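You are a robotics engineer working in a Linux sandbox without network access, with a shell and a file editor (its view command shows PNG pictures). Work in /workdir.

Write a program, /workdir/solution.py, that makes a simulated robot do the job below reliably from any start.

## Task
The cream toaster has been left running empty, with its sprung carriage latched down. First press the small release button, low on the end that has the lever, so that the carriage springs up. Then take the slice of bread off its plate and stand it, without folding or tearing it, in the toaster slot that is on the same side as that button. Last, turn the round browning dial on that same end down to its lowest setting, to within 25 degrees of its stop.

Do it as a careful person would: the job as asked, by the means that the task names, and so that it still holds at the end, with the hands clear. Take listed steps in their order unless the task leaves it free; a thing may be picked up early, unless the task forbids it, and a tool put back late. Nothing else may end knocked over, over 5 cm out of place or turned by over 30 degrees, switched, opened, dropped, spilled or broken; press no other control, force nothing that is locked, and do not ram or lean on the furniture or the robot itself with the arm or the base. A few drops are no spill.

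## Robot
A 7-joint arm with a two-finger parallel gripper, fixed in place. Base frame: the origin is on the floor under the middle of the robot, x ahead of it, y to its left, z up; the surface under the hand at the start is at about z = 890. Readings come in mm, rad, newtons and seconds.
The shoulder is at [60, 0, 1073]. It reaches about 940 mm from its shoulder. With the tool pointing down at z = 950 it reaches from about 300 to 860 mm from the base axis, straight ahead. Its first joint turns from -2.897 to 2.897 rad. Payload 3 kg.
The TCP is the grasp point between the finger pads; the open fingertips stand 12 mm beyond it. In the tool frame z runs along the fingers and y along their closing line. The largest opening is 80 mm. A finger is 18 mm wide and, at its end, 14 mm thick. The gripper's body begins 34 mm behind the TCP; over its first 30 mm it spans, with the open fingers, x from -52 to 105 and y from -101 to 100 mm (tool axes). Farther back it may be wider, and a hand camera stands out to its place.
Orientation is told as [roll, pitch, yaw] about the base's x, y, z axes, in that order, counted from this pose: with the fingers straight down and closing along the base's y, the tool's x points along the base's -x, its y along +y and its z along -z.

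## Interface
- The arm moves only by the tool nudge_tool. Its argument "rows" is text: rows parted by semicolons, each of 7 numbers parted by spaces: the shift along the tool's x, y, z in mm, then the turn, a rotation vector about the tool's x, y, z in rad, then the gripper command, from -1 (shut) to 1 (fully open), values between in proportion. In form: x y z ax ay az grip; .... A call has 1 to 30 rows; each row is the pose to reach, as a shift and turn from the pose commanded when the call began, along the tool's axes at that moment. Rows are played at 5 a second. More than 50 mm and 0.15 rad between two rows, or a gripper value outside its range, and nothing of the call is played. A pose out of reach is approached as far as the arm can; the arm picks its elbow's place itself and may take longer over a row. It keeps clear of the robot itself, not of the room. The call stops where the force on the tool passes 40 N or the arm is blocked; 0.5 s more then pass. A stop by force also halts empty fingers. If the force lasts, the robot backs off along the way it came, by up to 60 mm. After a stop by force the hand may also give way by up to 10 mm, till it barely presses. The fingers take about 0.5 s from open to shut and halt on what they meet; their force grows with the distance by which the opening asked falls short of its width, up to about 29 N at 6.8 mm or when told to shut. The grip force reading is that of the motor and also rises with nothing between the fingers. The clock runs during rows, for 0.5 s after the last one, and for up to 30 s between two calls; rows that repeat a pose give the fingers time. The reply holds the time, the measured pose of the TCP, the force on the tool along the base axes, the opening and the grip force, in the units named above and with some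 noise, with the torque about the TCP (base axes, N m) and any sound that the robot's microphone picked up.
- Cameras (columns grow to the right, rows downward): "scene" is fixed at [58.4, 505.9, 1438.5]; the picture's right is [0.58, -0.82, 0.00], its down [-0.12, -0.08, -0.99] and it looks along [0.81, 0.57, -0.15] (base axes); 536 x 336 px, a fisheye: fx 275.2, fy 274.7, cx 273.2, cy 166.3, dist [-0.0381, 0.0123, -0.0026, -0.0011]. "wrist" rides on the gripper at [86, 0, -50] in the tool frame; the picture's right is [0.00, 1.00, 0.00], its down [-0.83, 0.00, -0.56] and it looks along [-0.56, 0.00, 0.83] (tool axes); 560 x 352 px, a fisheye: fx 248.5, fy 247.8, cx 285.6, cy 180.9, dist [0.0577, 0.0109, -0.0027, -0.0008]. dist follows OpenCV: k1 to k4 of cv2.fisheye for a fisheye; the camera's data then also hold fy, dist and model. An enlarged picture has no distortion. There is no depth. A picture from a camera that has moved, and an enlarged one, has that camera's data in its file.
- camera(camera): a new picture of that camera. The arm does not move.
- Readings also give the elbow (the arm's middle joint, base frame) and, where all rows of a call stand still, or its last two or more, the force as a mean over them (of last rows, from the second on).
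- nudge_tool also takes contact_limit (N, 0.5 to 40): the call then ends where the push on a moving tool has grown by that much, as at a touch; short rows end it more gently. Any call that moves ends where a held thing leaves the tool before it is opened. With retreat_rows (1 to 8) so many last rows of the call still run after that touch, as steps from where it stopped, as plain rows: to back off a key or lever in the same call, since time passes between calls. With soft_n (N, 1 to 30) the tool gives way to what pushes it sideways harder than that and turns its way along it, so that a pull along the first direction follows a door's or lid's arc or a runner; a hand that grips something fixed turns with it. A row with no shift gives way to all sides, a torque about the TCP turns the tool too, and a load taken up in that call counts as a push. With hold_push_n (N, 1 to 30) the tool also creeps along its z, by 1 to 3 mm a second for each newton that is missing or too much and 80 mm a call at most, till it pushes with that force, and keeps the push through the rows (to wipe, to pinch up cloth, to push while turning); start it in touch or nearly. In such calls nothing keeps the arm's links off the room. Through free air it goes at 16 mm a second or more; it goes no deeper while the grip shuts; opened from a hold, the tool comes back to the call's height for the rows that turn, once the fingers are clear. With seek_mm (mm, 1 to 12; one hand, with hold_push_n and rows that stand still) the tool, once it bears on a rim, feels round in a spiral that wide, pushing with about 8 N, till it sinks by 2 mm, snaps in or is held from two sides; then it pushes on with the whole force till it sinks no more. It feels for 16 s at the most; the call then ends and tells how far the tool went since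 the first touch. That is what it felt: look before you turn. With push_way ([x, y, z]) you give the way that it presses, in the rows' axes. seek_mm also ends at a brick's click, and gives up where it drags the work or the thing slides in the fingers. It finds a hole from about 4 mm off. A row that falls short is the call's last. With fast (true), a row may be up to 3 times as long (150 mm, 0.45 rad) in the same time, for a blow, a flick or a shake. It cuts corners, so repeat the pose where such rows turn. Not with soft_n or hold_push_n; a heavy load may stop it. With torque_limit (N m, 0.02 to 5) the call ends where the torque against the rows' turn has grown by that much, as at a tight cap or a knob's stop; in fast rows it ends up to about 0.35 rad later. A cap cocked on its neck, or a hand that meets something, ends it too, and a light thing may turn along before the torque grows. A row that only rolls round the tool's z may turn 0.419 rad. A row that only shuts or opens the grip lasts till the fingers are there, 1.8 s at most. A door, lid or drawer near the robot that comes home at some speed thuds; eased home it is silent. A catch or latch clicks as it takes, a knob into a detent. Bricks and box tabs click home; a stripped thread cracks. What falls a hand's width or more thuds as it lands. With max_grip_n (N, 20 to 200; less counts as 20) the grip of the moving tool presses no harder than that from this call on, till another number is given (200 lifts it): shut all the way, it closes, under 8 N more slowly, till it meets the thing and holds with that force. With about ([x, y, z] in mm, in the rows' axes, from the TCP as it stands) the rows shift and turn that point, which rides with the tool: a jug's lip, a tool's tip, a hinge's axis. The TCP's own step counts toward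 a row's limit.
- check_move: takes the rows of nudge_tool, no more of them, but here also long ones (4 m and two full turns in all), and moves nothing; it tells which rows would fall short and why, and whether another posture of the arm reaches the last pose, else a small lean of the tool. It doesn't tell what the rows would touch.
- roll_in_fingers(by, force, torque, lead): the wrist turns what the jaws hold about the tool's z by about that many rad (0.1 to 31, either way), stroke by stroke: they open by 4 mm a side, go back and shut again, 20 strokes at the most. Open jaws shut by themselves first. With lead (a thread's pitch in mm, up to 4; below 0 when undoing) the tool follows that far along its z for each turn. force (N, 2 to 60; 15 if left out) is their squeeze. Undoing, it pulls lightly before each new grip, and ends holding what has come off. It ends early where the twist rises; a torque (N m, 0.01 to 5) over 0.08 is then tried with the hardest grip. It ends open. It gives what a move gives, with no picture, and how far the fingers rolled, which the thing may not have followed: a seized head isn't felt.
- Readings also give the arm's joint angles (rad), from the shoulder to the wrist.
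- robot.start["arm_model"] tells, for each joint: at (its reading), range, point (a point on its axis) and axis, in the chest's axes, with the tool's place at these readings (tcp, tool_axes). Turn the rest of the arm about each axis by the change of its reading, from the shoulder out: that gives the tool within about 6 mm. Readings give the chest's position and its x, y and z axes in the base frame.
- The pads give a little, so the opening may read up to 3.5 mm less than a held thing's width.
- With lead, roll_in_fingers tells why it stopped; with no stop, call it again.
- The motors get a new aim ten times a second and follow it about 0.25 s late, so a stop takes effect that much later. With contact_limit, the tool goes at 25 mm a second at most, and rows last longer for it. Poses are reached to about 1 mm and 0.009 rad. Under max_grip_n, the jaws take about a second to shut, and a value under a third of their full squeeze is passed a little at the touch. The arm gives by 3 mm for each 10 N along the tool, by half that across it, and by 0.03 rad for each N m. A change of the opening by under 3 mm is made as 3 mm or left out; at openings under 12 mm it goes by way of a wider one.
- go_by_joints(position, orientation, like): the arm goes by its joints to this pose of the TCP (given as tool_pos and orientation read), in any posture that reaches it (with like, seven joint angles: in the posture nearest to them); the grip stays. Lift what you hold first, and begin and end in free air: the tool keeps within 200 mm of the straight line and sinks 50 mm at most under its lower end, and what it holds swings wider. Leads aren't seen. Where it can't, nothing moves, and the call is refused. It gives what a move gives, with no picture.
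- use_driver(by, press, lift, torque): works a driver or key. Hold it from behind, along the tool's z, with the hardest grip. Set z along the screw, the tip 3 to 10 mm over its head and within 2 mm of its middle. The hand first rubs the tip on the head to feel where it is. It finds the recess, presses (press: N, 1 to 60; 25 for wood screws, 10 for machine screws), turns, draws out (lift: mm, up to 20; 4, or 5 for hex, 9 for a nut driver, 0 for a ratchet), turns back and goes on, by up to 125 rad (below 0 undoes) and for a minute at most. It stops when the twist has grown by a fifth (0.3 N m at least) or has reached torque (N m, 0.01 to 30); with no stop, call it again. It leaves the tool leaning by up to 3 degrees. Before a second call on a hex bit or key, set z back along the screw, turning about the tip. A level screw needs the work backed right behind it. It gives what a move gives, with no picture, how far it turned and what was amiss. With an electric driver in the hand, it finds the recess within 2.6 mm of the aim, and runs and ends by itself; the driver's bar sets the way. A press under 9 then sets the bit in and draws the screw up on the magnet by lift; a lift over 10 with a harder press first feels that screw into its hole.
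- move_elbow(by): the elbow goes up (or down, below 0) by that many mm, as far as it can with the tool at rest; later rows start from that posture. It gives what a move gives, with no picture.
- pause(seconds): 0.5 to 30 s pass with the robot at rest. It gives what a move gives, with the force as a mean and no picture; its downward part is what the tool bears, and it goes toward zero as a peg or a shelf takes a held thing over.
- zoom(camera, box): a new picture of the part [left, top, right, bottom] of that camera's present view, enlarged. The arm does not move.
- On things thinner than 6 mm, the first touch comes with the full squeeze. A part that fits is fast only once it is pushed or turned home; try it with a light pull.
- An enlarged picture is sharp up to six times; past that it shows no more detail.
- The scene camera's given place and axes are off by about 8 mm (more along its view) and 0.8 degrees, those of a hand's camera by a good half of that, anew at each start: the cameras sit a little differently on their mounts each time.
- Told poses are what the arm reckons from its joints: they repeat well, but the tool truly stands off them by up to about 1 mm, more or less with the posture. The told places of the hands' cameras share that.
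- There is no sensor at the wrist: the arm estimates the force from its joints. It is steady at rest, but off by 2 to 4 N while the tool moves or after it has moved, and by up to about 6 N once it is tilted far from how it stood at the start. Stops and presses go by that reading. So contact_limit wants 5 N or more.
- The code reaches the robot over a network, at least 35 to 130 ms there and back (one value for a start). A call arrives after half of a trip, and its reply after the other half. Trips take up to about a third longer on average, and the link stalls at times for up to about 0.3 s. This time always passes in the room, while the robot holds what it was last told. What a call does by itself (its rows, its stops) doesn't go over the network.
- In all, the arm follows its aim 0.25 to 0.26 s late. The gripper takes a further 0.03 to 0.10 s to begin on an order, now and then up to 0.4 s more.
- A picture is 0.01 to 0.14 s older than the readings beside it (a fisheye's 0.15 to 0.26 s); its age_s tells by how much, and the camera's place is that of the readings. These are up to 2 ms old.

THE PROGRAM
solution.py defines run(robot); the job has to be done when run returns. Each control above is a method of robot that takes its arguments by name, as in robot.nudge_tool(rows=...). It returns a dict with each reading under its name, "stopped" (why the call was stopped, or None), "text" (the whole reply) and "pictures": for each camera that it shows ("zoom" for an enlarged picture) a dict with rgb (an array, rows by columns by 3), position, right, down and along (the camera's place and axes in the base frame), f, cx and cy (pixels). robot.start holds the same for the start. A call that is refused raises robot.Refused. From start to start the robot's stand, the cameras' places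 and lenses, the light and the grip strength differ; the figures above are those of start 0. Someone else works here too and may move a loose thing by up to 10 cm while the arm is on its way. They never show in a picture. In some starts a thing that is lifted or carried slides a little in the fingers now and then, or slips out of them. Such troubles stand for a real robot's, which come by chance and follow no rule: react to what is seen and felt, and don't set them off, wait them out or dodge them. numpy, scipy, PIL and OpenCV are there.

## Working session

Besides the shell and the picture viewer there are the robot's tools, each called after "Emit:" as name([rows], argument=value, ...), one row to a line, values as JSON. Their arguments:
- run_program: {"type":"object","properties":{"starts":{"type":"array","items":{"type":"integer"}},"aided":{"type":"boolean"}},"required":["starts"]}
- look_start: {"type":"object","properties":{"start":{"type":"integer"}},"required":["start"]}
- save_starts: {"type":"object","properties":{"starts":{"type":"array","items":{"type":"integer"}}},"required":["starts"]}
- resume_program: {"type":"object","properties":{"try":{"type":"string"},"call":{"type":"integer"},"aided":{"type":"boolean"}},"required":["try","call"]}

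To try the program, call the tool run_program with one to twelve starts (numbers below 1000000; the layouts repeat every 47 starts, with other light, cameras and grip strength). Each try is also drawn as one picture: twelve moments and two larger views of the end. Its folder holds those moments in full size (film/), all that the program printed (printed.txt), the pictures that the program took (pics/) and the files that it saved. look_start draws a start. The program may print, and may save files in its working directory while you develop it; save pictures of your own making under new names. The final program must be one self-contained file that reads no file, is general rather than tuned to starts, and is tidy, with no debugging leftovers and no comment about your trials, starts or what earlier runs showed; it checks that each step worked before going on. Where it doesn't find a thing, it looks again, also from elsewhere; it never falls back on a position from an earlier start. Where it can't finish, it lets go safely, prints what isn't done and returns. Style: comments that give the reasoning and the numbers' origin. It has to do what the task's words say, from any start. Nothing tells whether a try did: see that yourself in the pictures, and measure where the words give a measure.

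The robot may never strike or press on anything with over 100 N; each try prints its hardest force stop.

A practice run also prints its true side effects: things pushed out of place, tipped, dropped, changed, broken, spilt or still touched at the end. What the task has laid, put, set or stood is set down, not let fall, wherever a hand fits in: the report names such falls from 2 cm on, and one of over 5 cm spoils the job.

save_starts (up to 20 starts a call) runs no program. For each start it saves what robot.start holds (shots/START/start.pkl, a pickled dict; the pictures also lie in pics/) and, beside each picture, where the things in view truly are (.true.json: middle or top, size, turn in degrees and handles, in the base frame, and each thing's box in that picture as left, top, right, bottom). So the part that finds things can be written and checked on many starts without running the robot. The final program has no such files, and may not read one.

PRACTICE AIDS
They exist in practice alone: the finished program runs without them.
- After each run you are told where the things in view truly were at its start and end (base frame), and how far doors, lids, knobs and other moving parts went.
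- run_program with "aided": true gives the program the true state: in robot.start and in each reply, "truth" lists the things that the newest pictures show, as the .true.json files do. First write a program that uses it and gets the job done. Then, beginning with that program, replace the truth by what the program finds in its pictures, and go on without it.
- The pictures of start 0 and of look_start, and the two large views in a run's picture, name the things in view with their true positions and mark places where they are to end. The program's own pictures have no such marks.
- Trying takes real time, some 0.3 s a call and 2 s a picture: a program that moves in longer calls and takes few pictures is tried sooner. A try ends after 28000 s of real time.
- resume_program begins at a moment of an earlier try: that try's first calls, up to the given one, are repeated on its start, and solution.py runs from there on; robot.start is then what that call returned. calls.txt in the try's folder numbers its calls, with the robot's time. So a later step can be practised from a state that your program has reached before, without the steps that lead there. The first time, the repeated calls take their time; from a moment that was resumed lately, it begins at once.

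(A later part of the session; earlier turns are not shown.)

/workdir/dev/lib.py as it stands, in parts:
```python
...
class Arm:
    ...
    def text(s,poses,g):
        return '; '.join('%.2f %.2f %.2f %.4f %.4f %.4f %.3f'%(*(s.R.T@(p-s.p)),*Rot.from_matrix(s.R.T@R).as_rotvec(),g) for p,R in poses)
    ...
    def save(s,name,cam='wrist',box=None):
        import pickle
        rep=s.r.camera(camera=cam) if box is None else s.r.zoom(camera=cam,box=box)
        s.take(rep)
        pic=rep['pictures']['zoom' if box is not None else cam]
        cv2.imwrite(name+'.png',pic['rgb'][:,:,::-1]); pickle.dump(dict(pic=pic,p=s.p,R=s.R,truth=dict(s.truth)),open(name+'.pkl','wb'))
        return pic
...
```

View /workdir/view/ends.png

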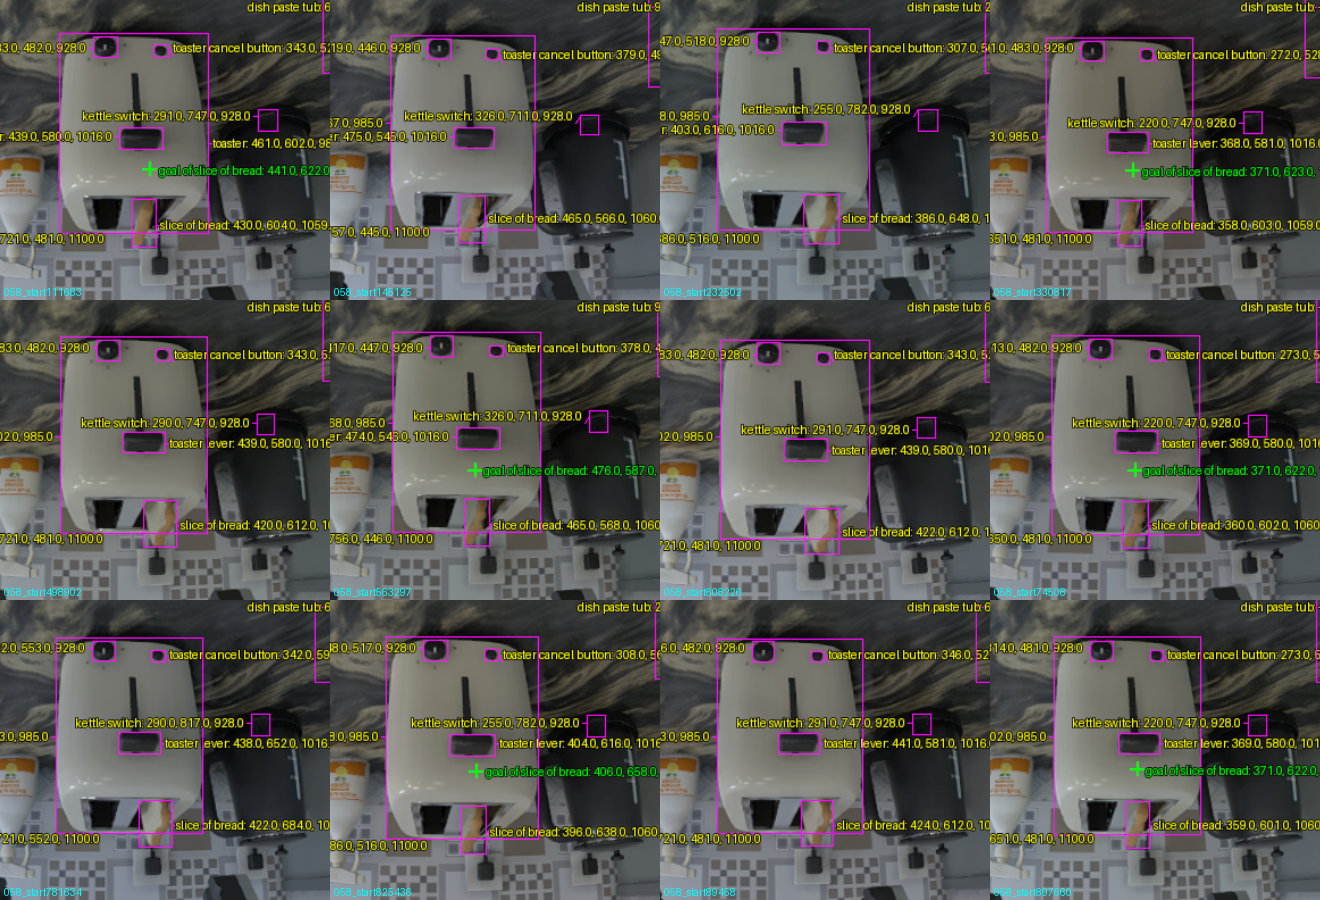

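Emit:
run_program(starts=[17003,52871,190334,276509,359118,421760,534999,672043,715586,803127,926410,964275])

```text
start 17003: the program ran to its end; ended at 166 s after 117 calls; force stops 0; side effects: none; picture: runs/059_start17003/film.png
truly, at the start (base frame, mm): toaster cancel button middle [378.0, 492.0, 928.0], slid to -0.0 (shut 0.0, open 2.0); slice of bread middle [509.0, 169.0, 903.0]; toaster browning dial middle [418.0, 447.0, 928.0], turned to 100.0 degrees (shut 0.0, open 250.0); toaster middle [496.0, 567.0, 985.0], turned -45.0 degrees; toaster lever middle [474.0, 545.0, 941.0], slid to 75.2 (shut 0.0, open 76.0); dish paste tub middle [99.0, 594.0, 908.0], turned -45.0 degrees; kettle switch middle [326.0, 711.0, 928.0], turned to 0.0 degrees (shut 0.0, open 14.0); kettle lid middle [358.0, 817.0, 1105.0], turned to -0.0 degrees (shut 0.0, open 82.0); side plate middle [509.0, 170.0, 900.0], turned -45.0 degrees; kettle middle [377.0, 797.0, 1004.0], turned -45.0 degrees
truly, at the end (base frame, mm): toaster cancel button middle [379.0, 491.0, 928.0], slid to -0.0 (shut 0.0, open 2.0); slice of bread middle [456.0, 575.0, 1060.0]; toaster browning dial middle [419.0, 446.0, 928.0], turned to 0.1 degrees (shut 0.0, open 250.0); toaster lever middle [475.0, 545.0, 1016.0], slid to -0.0 (shut 0.0, open 76.0); toaster middle [497.0, 567.0, 985.0], turned -45.0 degrees; side plate middle [509.0, 170.0, 900.0], turned -45.0 degrees; dish paste tub middle [99.0, 594.0, 908.0], turned -45.0 degrees; lid middle [757.0, 445.0, 1100.0], turned -45.0 degrees; kettle switch middle [326.0, 711.0, 928.0], turned to 0.0 degrees (shut 0.0, open 14.0)
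truly, parts that move: toaster cancel button slides from 0 (shut) to 2 (open) mm: -0 at the start, -0 to 0.7 on the way, -0 at the end; toaster browning dial turns from 0 (shut) to 250 (open) degrees: 100 at the start, -0 to 100 on the way, 0.1 at the end; toaster lever slides from 0 (shut) to 76 (open) mm: 75.2 at the start, -0 to 75.2 on the way, -0 at the end; kettle switch turns from 0 (shut) to 14 (open) degrees: 0 at the start, 0 to 0 on the way, 0 at the end; kettle lid turns from 0 (shut) to 82 (open) degrees: -0 at the start, -0 to -0 on the way, -0 at the end; top drawer slides from 0 (shut) to 380 (open) mm: 0 at the start, 0 to 0 on the way, 0 at the end; worktop light switch turns from -9 (shut) to 9 (open) degrees: 9 at the start, 9 to 9 on the way, 9 at the end; hood light switch turns from -9 (shut) to 9 (open) degrees: 9 at the start, 9 to 9 on the way, 9 at the end

start 52871: the program ran to its end; ended at 167 s after 117 calls; force stops 0; side effects: none; picture: runs/059_start52871/film.png
truly, at the start (base frame, mm): slice of bread middle [473.0, 204.0, 903.0]; toaster browning dial middle [383.0, 482.0, 928.0], turned to 100.0 degrees (shut 0.0, open 250.0); side plate middle [474.0, 205.0, 900.0], turned -45.0 degrees; toaster middle [461.0, 602.0, 985.0], turned -45.0 degrees; toaster lever middle [439.0, 581.0, 941.0], slid to 75.2 (shut 0.0, open 76.0); lid middle [721.0, 481.0, 1100.0], turned -45.0 degrees; sandwich pack cover middle [686.0, 312.0, 939.0], turned -51.0 degrees; ham sandwich middle [689.0, 315.0, 916.0]; still water bottle middle [721.0, 481.0, 996.0], turned -45.0 degrees; sandwich pack middle [689.0, 315.0, 894.0], turned -51.0 degrees
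truly, at the end (base frame, mm): toaster cancel button middle [343.0, 528.0, 928.0], slid to -0.0 (shut 0.0, open 2.0); slice of bread middle [428.0, 602.0, 1059.0]; toaster browning dial middle [382.0, 483.0, 928.0], turned to 0.3 degrees (shut 0.0, open 250.0); toaster lever middle [439.0, 581.0, 1016.0], slid to -0.0 (shut 0.0, open 76.0); toaster middle [461.0, 603.0, 985.0], turned -45.0 degrees; side plate middle [474.0, 207.0, 900.0], turned -45.0 degrees; dish paste tub middle [64.0, 629.0, 908.0], turned -45.0 degrees; kettle switch middle [291.0, 747.0, 928.0], turned to 0.0 degrees (shut 0.0, open 14.0); lid middle [721.0, 481.0, 1100.0], turned -45.0 degrees
truly, parts that move: toaster browning dial turns from 0 (shut) to 250 (open) degrees: 100 at the start, 0.2 to 100 on the way, 0.3 at the end; toaster lever slides from 0 (shut) to 76 (open) mm: 75.2 at the start, -0 to 75.4 on the way, -0 at the end; kettle lid turns from 0 (shut) to 82 (open) degrees: -0 at the start, -0 to -0 on the way, -0 at the end; kettle switch turns from 0 (shut) to 14 (open) degrees: 0 at the start, 0 to 0 on the way, 0 at the end; toaster cancel button slides from 0 (shut) to 2 (open) mm: -0 at the start, -0 to 1.3 on the way, -0 at the end; top drawer slides from 0 (shut) to 380 (open) mm: 0 at the start, 0 to 0 on the way, 0 at the end; worktop light switch turns from -9 (shut) to 9 (open) degrees: 9 at the start, 9 to 9 on the way, 9 at the end; spray bottle trigger turns from 0 (shut) to 20 (open) degrees: -0 at the start, -0 to -0 on the way, -0 at the end

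start 190334: the program ran to its end; ended at 159 s after 116 calls; force stops 0; side effects: none; picture: runs/059_start190334/film.png
truly, at the start (base frame, mm): toaster cancel button middle [272.0, 527.0, 928.0], slid to -0.0 (shut 0.0, open 2.0); slice of bread middle [403.0, 204.0, 903.0]; toaster browning dial middle [312.0, 482.0, 928.0], turned to 100.0 degrees (shut 0.0, open 250.0); toaster middle [390.0, 603.0, 985.0], turned -45.0 degrees; toaster lever middle [368.0, 581.0, 941.0], slid to 75.2 (shut 0.0, open 76.0); dish paste tub middle [-7.0, 629.0, 908.0], turned -45.0 degrees; kettle switch middle [220.0, 747.0, 928.0], turned to 0.0 degrees (shut 0.0, open 14.0); kettle lid middle [251.0, 852.0, 1105.0], turned to -0.0 degrees (shut 0.0, open 82.0); kettle middle [271.0, 832.0, 1004.0], turned -45.0 degrees
truly, at the end (base frame, mm): toaster cancel button middle [272.0, 527.0, 928.0], slid to -0.0 (shut 0.0, open 2.0); slice of bread middle [359.0, 603.0, 1059.0]; toaster browning dial middle [312.0, 482.0, 928.0], turned to 0.1 degrees (shut 0.0, open 250.0); toaster lever middle [368.0, 581.0, 1016.0], slid to -0.0 (shut 0.0, open 76.0); toaster middle [390.0, 603.0, 985.0], turned -45.0 degrees; side plate middle [403.0, 205.0, 900.0], turned -45.0 degrees; dish paste tub middle [-7.0, 629.0, 908.0], turned -45.0 degrees; kettle switch middle [220.0, 747.0, 928.0], turned to 0.0 degrees (shut 0.0, open 14.0); lid middle [650.0, 481.0, 1100.0], turned -45.0 degrees
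truly, parts that move: toaster cancel button slides from 0 (shut) to 2 (open) mm: -0 at the start, -0 to 0.5 on the way, -0 at the end; toaster browning dial turns from 0 (shut) to 250 (open) degrees: 100 at the start, -0 to 100 on the way, 0.1 at the end; toaster lever slides from 0 (shut) to 76 (open) mm: 75.2 at the start, -0 to 75.2 on the way, -0 at the end; kettle switch turns from 0 (shut) to 14 (open) degrees: 0 at the start, 0 to 0 on the way, 0 at the end; kettle lid turns from 0 (shut) to 82 (open) degrees: -0 at the start, -0 to -0 on the way, -0 at the end; top drawer slides from 0 (shut) to 380 (open) mm: 0 at the start, 0 to 0 on the way, 0 at the end; worktop light switch turns from -9 (shut) to 9 (open) degrees: 9 at the start, 9 to 9 on the way, 9 at the end; spray bottle trigger turns from 0 (shut) to 20 (open) degrees: -0 at the start, -0 to -0 on the way, -0 at the end

start 276509: the program ran to its end; ended at 168 s after 116 calls; force stops 0; side effects: none; picture: runs/059_start276509/film.png
truly, at the start (base frame, mm): toaster cancel button middle [378.0, 492.0, 928.0], slid to -0.0 (shut 0.0, open 2.0); slice of bread middle [509.0, 169.0, 903.0]; toaster browning dial middle [418.0, 447.0, 928.0], turned to 100.0 degrees (shut 0.0, open 250.0); side plate middle [509.0, 170.0, 900.0], turned -45.0 degrees; toaster lever middle [474.0, 545.0, 941.0], slid to 75.2 (shut 0.0, open 76.0); toaster middle [496.0, 567.0, 985.0], turned -45.0 degrees; lid middle [757.0, 445.0, 1100.0], turned -45.0 degrees
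truly, at the end (base frame, mm): toaster cancel button middle [379.0, 491.0, 928.0], slid to -0.0 (shut 0.0, open 2.0); slice of bread middle [466.0, 568.0, 1059.0]; toaster browning dial middle [419.0, 446.0, 928.0], turned to 0.0 degrees (shut 0.0, open 250.0); toaster lever middle [475.0, 545.0, 1016.0], slid to -0.0 (shut 0.0, open 76.0); toaster middle [497.0, 567.0, 985.0], turned -45.0 degrees; side plate middle [509.0, 170.0, 900.0], turned -45.0 degrees; dish paste tub middle [99.0, 594.0, 908.0], turned -45.0 degrees; kettle switch middle [326.0, 711.0, 928.0], turned to 0.0 degrees (shut 0.0, open 14.0); lid middle [757.0, 445.0, 1100.0], turned -45.0 degrees
truly, parts that move: toaster cancel button slides from 0 (shut) to 2 (open) mm: -0 at the start, -0 to 0.5 on the way, -0 at the end; toaster browning dial turns from 0 (shut) to 250 (open) degrees: 100 at the start, -0 to 100 on the way, 0 at the end; toaster lever slides from 0 (shut) to 76 (open) mm: 75.2 at the start, -0 to 75.2 on the way, -0 at the end; kettle lid turns from 0 (shut) to 82 (open) degrees: -0 at the start, -0 to -0 on the way, -0 at the end; kettle switch turns from 0 (shut) to 14 (open) degrees: 0 at the start, 0 to 0 on the way, 0 at the end; top drawer slides from 0 (shut) to 380 (open) mm: 0 at the start, 0 to 0 on the way, 0 at the end; worktop light switch turns from -9 (shut) to 9 (open) degrees: 9 at the start, 9 to 9 on the way, 9 at the end; spray bottle trigger turns from 0 (shut) to 20 (open) degrees: -0 at the start, -0 to -0 on the way, -0 at the end

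start 359118: the program ran to its end; ended at 156 s after 115 calls; force stops 0; side effects: none; picture: runs/059_start359118/film.png
truly, at the start (base frame, mm): toaster cancel button middle [308.0, 562.0, 928.0], slid to -0.0 (shut 0.0, open 2.0); slice of bread middle [438.0, 240.0, 903.0]; toaster browning dial middle [347.0, 517.0, 928.0], turned to 100.0 degrees (shut 0.0, open 250.0); dish paste tub middle [28.0, 665.0, 908.0], turned -45.0 degrees; toaster lever middle [403.0, 616.0, 941.0], slid to 75.2 (shut 0.0, open 76.0)
truly, at the end (base frame, mm): toaster cancel button middle [308.0, 562.0, 928.0], slid to -0.0 (shut 0.0, open 2.0); slice of bread middle [396.0, 640.0, 1059.0]; toaster browning dial middle [348.0, 517.0, 928.0], turned to 0.0 degrees (shut 0.0, open 250.0); toaster lever middle [404.0, 616.0, 1016.0], slid to -0.0 (shut 0.0, open 76.0); toaster middle [426.0, 638.0, 985.0], turned -45.0 degrees; side plate middle [438.0, 241.0, 900.0], turned -45.0 degrees; dish paste tub middle [28.0, 665.0, 908.0], turned -45.0 degrees; kettle switch middle [255.0, 782.0, 928.0], turned to 0.0 degrees (shut 0.0, open 14.0); lid middle [686.0, 516.0, 1100.0], turned -45.0 degrees
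truly, parts that move: toaster cancel button slides from 0 (shut) to 2 (open) mm: -0 at the start, -0 to 0.6 on the way, -0 at the end; toaster browning dial turns from 0 (shut) to 250 (open) degrees: 100 at the start, -0 to 100 on the way, 0 at the end; toaster lever slides from 0 (shut) to 76 (open) mm: 75.2 at the start, -0 to 75.4 on the way, -0 at the end; kettle lid turns from 0 (shut) to 82 (open) degrees: -0 at the start, -0 to -0 on the way, -0 at the end; kettle switch turns from 0 (shut) to 14 (open) degrees: 0 at the start, 0 to 0 on the way, 0 at the end; top drawer slides from 0 (shut) to 380 (open) mm: 0 at the start, 0 to 0 on the way, 0 at the end; spray bottle trigger turns from 0 (shut) to 20 (open) degrees: -0 at the start, -0 to -0 on the way, -0 at the end; hood light switch turns from -9 (shut) to 9 (open) degrees: 9 at the start, 9 to 9 on the way, 9 at the end

start 421760: the program ran to its end; ended at 166 s after 117 calls; force stops 0; side effects: none; picture: runs/059_start421760/film.png
truly, at the start (base frame, mm): slice of bread middle [473.0, 204.0, 903.0]; toaster browning dial middle [383.0, 482.0, 928.0], turned to 100.0 degrees (shut 0.0, open 250.0); dish paste tub middle [64.0, 629.0, 908.0], turned -45.0 degrees; toaster lever middle [439.0, 581.0, 941.0], slid to 75.2 (shut 0.0, open 76.0); toaster middle [461.0, 602.0, 985.0], turned -45.0 degrees; kettle switch middle [291.0, 747.0, 928.0], turned to 0.0 degrees (shut 0.0, open 14.0); kettle lid middle [322.0, 852.0, 1105.0], turned to -0.0 degrees (shut 0.0, open 82.0); kettle middle [342.0, 832.0, 1004.0], turned -45.0 degrees
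truly, at the end (base frame, mm): toaster cancel button middle [343.0, 527.0, 928.0], slid to -0.0 (shut 0.0, open 2.0); slice of bread middle [420.0, 611.0, 1060.0]; toaster browning dial middle [383.0, 482.0, 928.0], turned to 0.0 degrees (shut 0.0, open 250.0); toaster lever middle [439.0, 581.0, 1016.0], slid to -0.0 (shut 0.0, open 76.0); toaster middle [461.0, 602.0, 985.0], turned -45.0 degrees; side plate middle [474.0, 205.0, 900.0], turned -45.0 degrees; dish paste tub middle [64.0, 629.0, 908.0], turned -45.0 degrees; kettle switch middle [291.0, 747.0, 928.0], turned to 0.0 degrees (shut 0.0, open 14.0); lid middle [721.0, 481.0, 1100.0], turned -45.0 degrees
truly, parts that move: toaster browning dial turns from 0 (shut) to 250 (open) degrees: 100 at the start, -0 to 100 on the way, 0 at the end; toaster lever slides from 0 (shut) to 76 (open) mm: 75.2 at the start, -0 to 75.4 on the way, -0 at the end; kettle switch turns from 0 (shut) to 14 (open) degrees: 0 at the start, 0 to 0 on the way, 0 at the end; kettle lid turns from 0 (shut) to 82 (open) degrees: -0 at the start, -0 to -0 on the way, -0 at the end; toaster cancel button slides from 0 (shut) to 2 (open) mm: -0 at the start, -0 to 0.7 on the way, -0 at the end; top drawer slides from 0 (shut) to 380 (open) mm: 0 at the start, 0 to 0 on the way, 0 at the end; spray bottle trigger turns from 0 (shut) to 20 (open) degrees: -0 at the start, -0 to -0 on the way, -0 at the end; worktop light switch turns from -9 (shut) to 9 (open) degrees: 9 at the start, 9 to 9 on the way, 9 at the end

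start 534999: the program ran to its end; ended at 168 s after 120 calls; force stops 0; side effects: none; picture: runs/059_start534999/film.png
truly, at the start (base frame, mm): slice of bread middle [473.0, 204.0, 903.0]; toaster browning dial middle [383.0, 482.0, 928.0], turned to 100.0 degrees (shut 0.0, open 250.0); dish paste tub middle [63.0, 629.0, 908.0], turned -45.0 degrees
truly, at the end (base frame, mm): toaster cancel button middle [344.0, 526.0, 928.0], slid to -0.0 (shut 0.0, open 2.0); slice of bread middle [423.0, 612.0, 1060.0]; toaster browning dial middle [384.0, 481.0, 928.0], turned to 0.0 degrees (shut 0.0, open 250.0); toaster lever middle [439.0, 580.0, 1016.0], slid to -0.0 (shut 0.0, open 76.0); toaster middle [461.0, 602.0, 985.0], turned -45.0 degrees; side plate middle [474.0, 205.0, 900.0], turned -45.0 degrees; dish paste tub middle [63.0, 629.0, 908.0], turned -45.0 degrees; kettle switch middle [290.0, 747.0, 928.0], turned to 0.0 degrees (shut 0.0, open 14.0); lid middle [721.0, 481.0, 1100.0], turned -45.0 degrees
truly, parts that move: toaster browning dial turns from 0 (shut) to 250 (open) degrees: 100 at the start, 0 to 100 on the way, 0 at the end; toaster cancel button slides from 0 (shut) to 2 (open) mm: -0 at the start, -0 to 1.5 on the way, -0 at the end; toaster lever slides from 0 (shut) to 76 (open) mm: 75.2 at the start, -0 to 75.4 on the way, -0 at the end; kettle lid turns from 0 (shut) to 82 (open) degrees: -0 at the start, -0 to -0 on the way, -0 at the end; kettle switch turns from 0 (shut) to 14 (open) degrees: 0 at the start, 0 to 0 on the way, 0 at the end; top drawer slides from 0 (shut) to 380 (open) mm: 0 at the start, 0 to 0 on the way, 0 at the end; worktop light switch turns from -9 (shut) to 9 (open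) degrees: 9 at the start, 9 to 9 on the way, 9 at the end; hood light switch turns from -9 (shut) to 9 (open) degrees: 9 at the start, 9 to 9 on the way, 9 at the end

start 672043: the program ran to its end; ended at 165 s after 115 calls; force stops 0; side effects: none; picture: runs/059_start672043/film.png
truly, at the start (base frame, mm): toaster cancel button middle [378.0, 562.0, 928.0], slid to -0.0 (shut 0.0, open 2.0); slice of bread middle [509.0, 240.0, 903.0]; toaster browning dial middle [418.0, 517.0, 928.0], turned to 100.0 degrees (shut 0.0, open 250.0); side plate middle [509.0, 240.0, 900.0], turned -45.0 degrees
truly, at the end (base frame, mm): toaster cancel button middle [378.0, 563.0, 928.0], slid to -0.0 (shut 0.0, open 2.0); slice of bread middle [457.0, 647.0, 1060.0]; toaster browning dial middle [418.0, 518.0, 928.0], turned to 0.0 degrees (shut 0.0, open 250.0); toaster lever middle [474.0, 616.0, 1016.0], slid to -0.0 (shut 0.0, open 76.0); toaster middle [496.0, 638.0, 985.0], turned -45.0 degrees; side plate middle [509.0, 240.0, 900.0], turned -45.0 degrees; dish paste tub middle [99.0, 665.0, 908.0], turned -45.0 degrees; kettle switch middle [326.0, 782.0, 928.0], turned to 0.0 degrees (shut 0.0, open 14.0); lid middle [757.0, 516.0, 1100.0], turned -45.0 degrees
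truly, parts that move: toaster cancel button slides from 0 (shut) to 2 (open) mm: -0 at the start, -0 to 0.7 on the way, -0 at the end; toaster browning dial turns from 0 (shut) to 250 (open) degrees: 100 at the start, 0 to 100.1 on the way, 0 at the end; toaster lever slides from 0 (shut) to 76 (open) mm: 75.2 at the start, -0 to 75.4 on the way, -0 at the end; kettle lid turns from 0 (shut) to 82 (open) degrees: -0 at the start, -0 to -0 on the way, -0 at the end; kettle switch turns from 0 (shut) to 14 (open) degrees: 0 at the start, 0 to 0 on the way, 0 at the end; top drawer slides from 0 (shut) to 380 (open) mm: 0 at the start, 0 to 0 on the way, 0 at the end; worktop light switch turns from -9 (shut) to 9 (open) degrees: 9 at the start, 9 to 9 on the way, 9 at the end; spray bottle trigger turns from 0 (shut) to 20 (open) degrees: -0 at the start, -0 to -0 on the way, -0 at the end

start 715586: the program ran to its end; ended at 181 s after 129 calls; force stops 0; side effects: none; picture: runs/059_start715586/film.png
truly, at the start (base frame, mm): toaster cancel button middle [343.0, 527.0, 928.0], slid to -0.0 (shut 0.0, open 2.0); slice of bread middle [473.0, 204.0, 903.0]; toaster browning dial middle [383.0, 482.0, 928.0], turned to 100.0 degrees (shut 0.0, open 250.0); side plate middle [474.0, 205.0, 900.0], turned -45.0 degrees; sandwich pack cover middle [686.0, 312.0, 939.0], turned -51.0 degrees; ham sandwich middle [689.0, 315.0, 916.0]; lid middle [721.0, 481.0, 1100.0], turned -45.0 degrees; toaster lever middle [439.0, 581.0, 941.0], slid to 75.2 (shut 0.0, open 76.0); toaster middle [461.0, 602.0, 985.0], turned -45.0 degrees; sandwich pack middle [689.0, 315.0, 894.0], turned -51.0 degrees; sandwich pack cover middle [761.0, 230.0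, 939.0], turned -37.0 degrees; still water bottle middle [721.0, 481.0, 996.0], turned -45.0 degrees; cheese sandwich middle [764.0, 233.0, 915.0]
truly, at the end (base frame, mm): toaster cancel button middle [343.0, 528.0, 928.0], slid to -0.0 (shut 0.0, open 2.0); slice of bread middle [422.0, 614.0, 1060.0]; toaster browning dial middle [382.0, 483.0, 928.0], turned to 0.2 degrees (shut 0.0, open 250.0); toaster lever middle [439.0, 581.0, 1016.0], slid to -0.0 (shut 0.0, open 76.0); toaster middle [461.0, 603.0, 985.0], turned -45.0 degrees; side plate middle [474.0, 205.0, 900.0], turned -45.0 degrees; dish paste tub middle [64.0, 629.0, 908.0], turned -45.0 degrees; kettle switch middle [291.0, 747.0, 928.0], turned to 0.0 degrees (shut 0.0, open 14.0); lid middle [721.0, 481.0, 1100.0], turned -45.0 degrees
truly, parts that move: toaster cancel button slides from 0 (shut) to 2 (open) mm: -0 at the start, -0 to 1.5 on the way, -0 at the end; toaster browning dial turns from 0 (shut) to 250 (open) degrees: 100 at the start, 0.2 to 100 on the way, 0.2 at the end; toaster lever slides from 0 (shut) to 76 (open) mm: 75.2 at the start, -0 to 75.4 on the way, -0 at the end; kettle lid turns from 0 (shut) to 82 (open) degrees: -0 at the start, -0 to -0 on the way, -0 at the end; kettle switch turns from 0 (shut) to 14 (open) degrees: 0 at the start, 0 to 0 on the way, 0 at the end; top drawer slides from 0 (shut) to 380 (open) mm: 0 at the start, 0 to 0 on the way, 0 at the end; worktop light switch turns from -9 (shut) to 9 (open) degrees: 9 at the start, 9 to 9 on the way, 9 at the end; spray bottle trigger turns from 0 (shut) to 20 (open) degrees: -0 at the start, -0 to -0 on the way, -0 at the end

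start 803127: the program ran to its end; ended at 160 s after 114 calls; force stops 0; side effects: none; picture: runs/059_start803127/film.png
truly, at the start (base frame, mm): toaster cancel button middle [308.0, 562.0, 928.0], slid to -0.0 (shut 0.0, open 2.0); slice of bread middle [438.0, 240.0, 903.0]; toaster browning dial middle [348.0, 517.0, 928.0], turned to 100.0 degrees (shut 0.0, open 250.0); toaster lever middle [404.0, 616.0, 941.0], slid to 75.2 (shut 0.0, open 76.0); toaster middle [426.0, 638.0, 985.0], turned -45.0 degrees; side plate middle [438.0, 240.0, 900.0], turned -45.0 degrees
truly, at the end (base frame, mm): toaster cancel button middle [307.0, 563.0, 928.0], slid to -0.0 (shut 0.0, open 2.0); slice of bread middle [395.0, 640.0, 1059.0]; toaster browning dial middle [347.0, 518.0, 928.0], turned to 0.7 degrees (shut 0.0, open 250.0); toaster lever middle [404.0, 616.0, 1016.0], slid to -0.0 (shut 0.0, open 76.0); toaster middle [426.0, 638.0, 985.0], turned -45.0 degrees; side plate middle [438.0, 240.0, 900.0], turned -45.0 degrees; dish paste tub middle [28.0, 665.0, 908.0], turned -45.0 degrees; kettle switch middle [255.0, 782.0, 928.0], turned to 0.0 degrees (shut 0.0, open 14.0); lid middle [686.0, 516.0, 1100.0], turned -45.0 degrees
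truly, parts that move: toaster cancel button slides from 0 (shut) to 2 (open) mm: -0 at the start, -0 to 1.7 on the way, -0 at the end; toaster browning dial turns from 0 (shut) to 250 (open) degrees: 100 at the start, 0.7 to 100 on the way, 0.7 at the end; toaster lever slides from 0 (shut) to 76 (open) mm: 75.2 at the start, -0 to 75.4 on the way, -0 at the end; kettle lid turns from 0 (shut) to 82 (open) degrees: -0 at the start, -0 to -0 on the way, -0 at the end; kettle switch turns from 0 (shut) to 14 (open) degrees: 0 at the start, 0 to 0 on the way, 0 at the end; top drawer slides from 0 (shut) to 380 (open) mm: 0 at the start, 0 to 0 on the way, 0 at the end; worktop light switch turns from -9 (shut) to 9 (open) degrees: 9 at the start, 9 to 9 on the way, 9 at the end; hood light switch turns from -9 (shut) to 9 (open) degrees: 9 at the start, 9 to 9 on the way, 9 at the end

start 926410: the program ran to its end; ended at 155 s after 117 calls; force stops 0; side effects: none; picture: runs/059_start926410/film.png
truly, at the start (base frame, mm): toaster cancel button middle [308.0, 562.0, 928.0], slid to -0.0 (shut 0.0, open 2.0); slice of bread middle [438.0, 240.0, 903.0]; toaster browning dial middle [347.0, 517.0, 928.0], turned to 100.0 degrees (shut 0.0, open 250.0); side plate middle [438.0, 241.0, 900.0], turned -45.0 degrees; toaster lever middle [403.0, 616.0, 941.0], slid to 75.2 (shut 0.0, open 76.0); toaster middle [425.0, 638.0, 985.0], turned -45.0 degrees
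truly, at the end (base frame, mm): toaster cancel button middle [308.0, 562.0, 928.0], slid to -0.0 (shut 0.0, open 2.0); slice of bread middle [386.0, 647.0, 1060.0]; left toaster slot top [406.0, 657.0, 1010.0], turned 45.0 degrees; toaster browning dial middle [348.0, 517.0, 928.0], turned to 0.0 degrees (shut 0.0, open 250.0); toaster lever middle [404.0, 616.0, 1016.0], slid to -0.0 (shut 0.0, open 76.0); toaster middle [426.0, 638.0, 985.0], turned -45.0 degrees; side plate middle [438.0, 241.0, 900.0], turned -45.0 degrees; dish paste tub middle [28.0, 665.0, 908.0], turned -45.0 degrees; kettle switch middle [255.0, 782.0, 928.0], turned to 0.0 degrees (shut 0.0, open 14.0); lid middle [686.0, 516.0, 1100.0], turned -45.0 degrees
truly, parts that move: toaster cancel button slides from 0 (shut) to 2 (open) mm: -0 at the start, -0 to 0.9 on the way, -0 at the end; toaster browning dial turns from 0 (shut) to 250 (open) degrees: 100 at the start, -0 to 100 on the way, 0 at the end; toaster lever slides from 0 (shut) to 76 (open) mm: 75.2 at the start, -0 to 75.4 on the way, -0 at the end; kettle lid turns from 0 (shut) to 82 (open) degrees: -0 at the start, -0 to -0 on the way, -0 at the end; kettle switch turns from 0 (shut) to 14 (open) degrees: 0 at the start, 0 to 0 on the way, 0 at the end; top drawer slides from 0 (shut) to 380 (open) mm: 0 at the start, 0 to 0 on the way, 0 at the end; hood light switch turns from -9 (shut) to 9 (open) degrees: 9 at the start, 9 to 9 on the way, 9 at the end; worktop light switch turns from -9 (shut) to 9 (open) degrees: 9 at the start, 9 to 9 on the way, 9 at the end

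start 964275: the program ran to its end; ended at 154 s after 115 calls; force stops 0; side effects: none; picture: runs/059_start964275/film.png
truly, at the start (base frame, mm): toaster cancel button middle [343.0, 527.0, 928.0], slid to -0.0 (shut 0.0, open 2.0); slice of bread middle [473.0, 204.0, 903.0]; left toaster slot top [441.0, 622.0, 935.0], turned 45.0 degrees; toaster browning dial middle [383.0, 482.0, 928.0], turned to 100.0 degrees (shut 0.0, open 250.0); side plate middle [474.0, 205.0, 900.0], turned -45.0 degrees; sandwich pack cover middle [686.0, 312.0, 939.0], turned -51.0 degrees; ham sandwich middle [689.0, 315.0, 916.0]; sandwich pack cover middle [761.0, 230.0, 939.0], turned -37.0 degrees; lid middle [721.0, 481.0, 1100.0], turned -45.0 degrees; sandwich pack middle [689.0, 315.0, 894.0], turned -51.0 degrees; cheese sandwich middle [764.0, 233.0, 915.0]
truly, at the end (base frame, mm): toaster cancel button middle [344.0, 526.0, 928.0], slid to -0.0 (shut 0.0, open 2.0); slice of bread middle [421.0, 611.0, 1060.0]; toaster browning dial middle [384.0, 481.0, 928.0], turned to 0.0 degrees (shut 0.0, open 250.0); toaster lever middle [440.0, 580.0, 1016.0], slid to -0.0 (shut 0.0, open 76.0); toaster middle [461.0, 602.0, 985.0], turned -45.0 degrees; side plate middle [474.0, 205.0, 900.0], turned -45.0 degrees; dish paste tub middle [64.0, 629.0, 908.0], turned -45.0 degrees; kettle switch middle [291.0, 747.0, 928.0], turned to 0.0 degrees (shut 0.0, open 14.0); lid middle [721.0, 481.0, 1100.0], turned -45.0 degrees
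truly, parts that move: toaster cancel button slides from 0 (shut) to 2 (open) mm: -0 at the start, -0 to 0.7 on the way, -0 at the end; toaster browning dial turns from 0 (shut) to 250 (open) degrees: 100 at the start, 0 to 100 on the way, 0 at the end; toaster lever slides from 0 (shut) to 76 (open) mm: 75.2 at the start, -0 to 75.4 on the way, -0 at the end; kettle lid turns from 0 (shut) to 82 (open) degrees: -0 at the start, -0 to -0 on the way, -0 at the end; kettle switch turns from 0 (shut) to 14 (open) degrees: 0 at the start, 0 to 0 on the way, 0 at the end; top drawer slides from 0 (shut) to 380 (open) mm: 0 at the start, 0 to 0 on the way, 0 at the end; worktop light switch turns from -9 (shut) to 9 (open) degrees: 9 at the start, 9 to 9 on the way, 9 at the end; spray bottle trigger turns from 0 (shut) to 20 (open) degrees: -0 at the start, -0 to -0 on the way, -0 at the end
```

```bash
cd /workdir && cat runs/059_*/printed.txt | wc -c; cmp solution.py runs/059_start964275/solution.py && echo same; python - <<'E'
from PIL import Image, ImageDraw
import glob
fs=sorted(glob.glob('runs/059_*/film.png')); S=Image.new('RGB',(4*330,3*300))
for k,f in enumerate(fs):
    i=Image.open(f).convert('RGB').crop((860,600,1190,900)).point(lambda v:int(255*(v/255)**0.7))
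    ImageDraw.Draw(i).text((4,286),f.split('/')[1],fill=(0,255,255)); S.paste(i,(330*(k%4),300*(k//4)))
S.save('view/ends2.png')
E
```

```text
0
same
```

View /workdir/view/ends2.png

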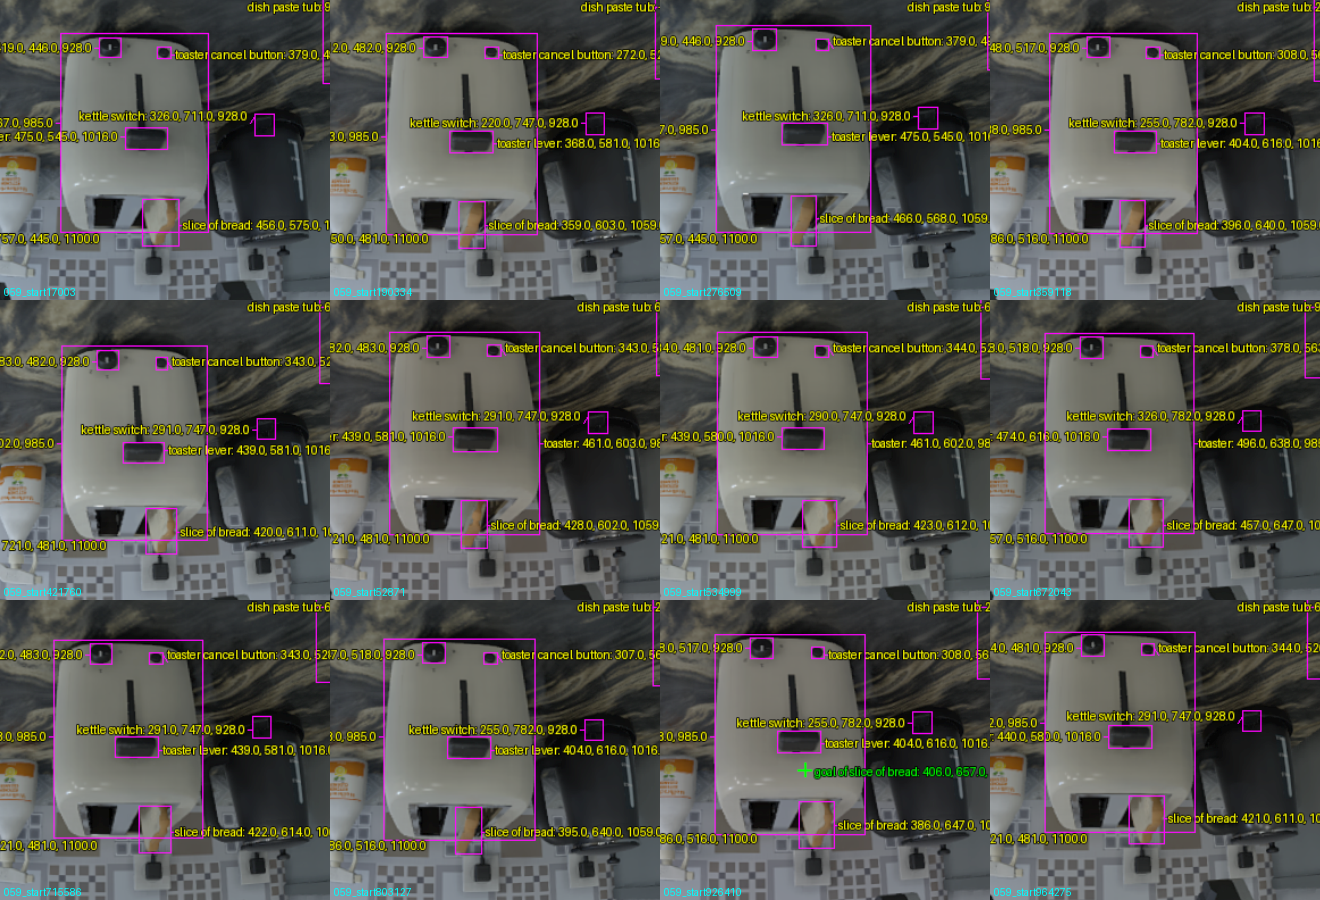

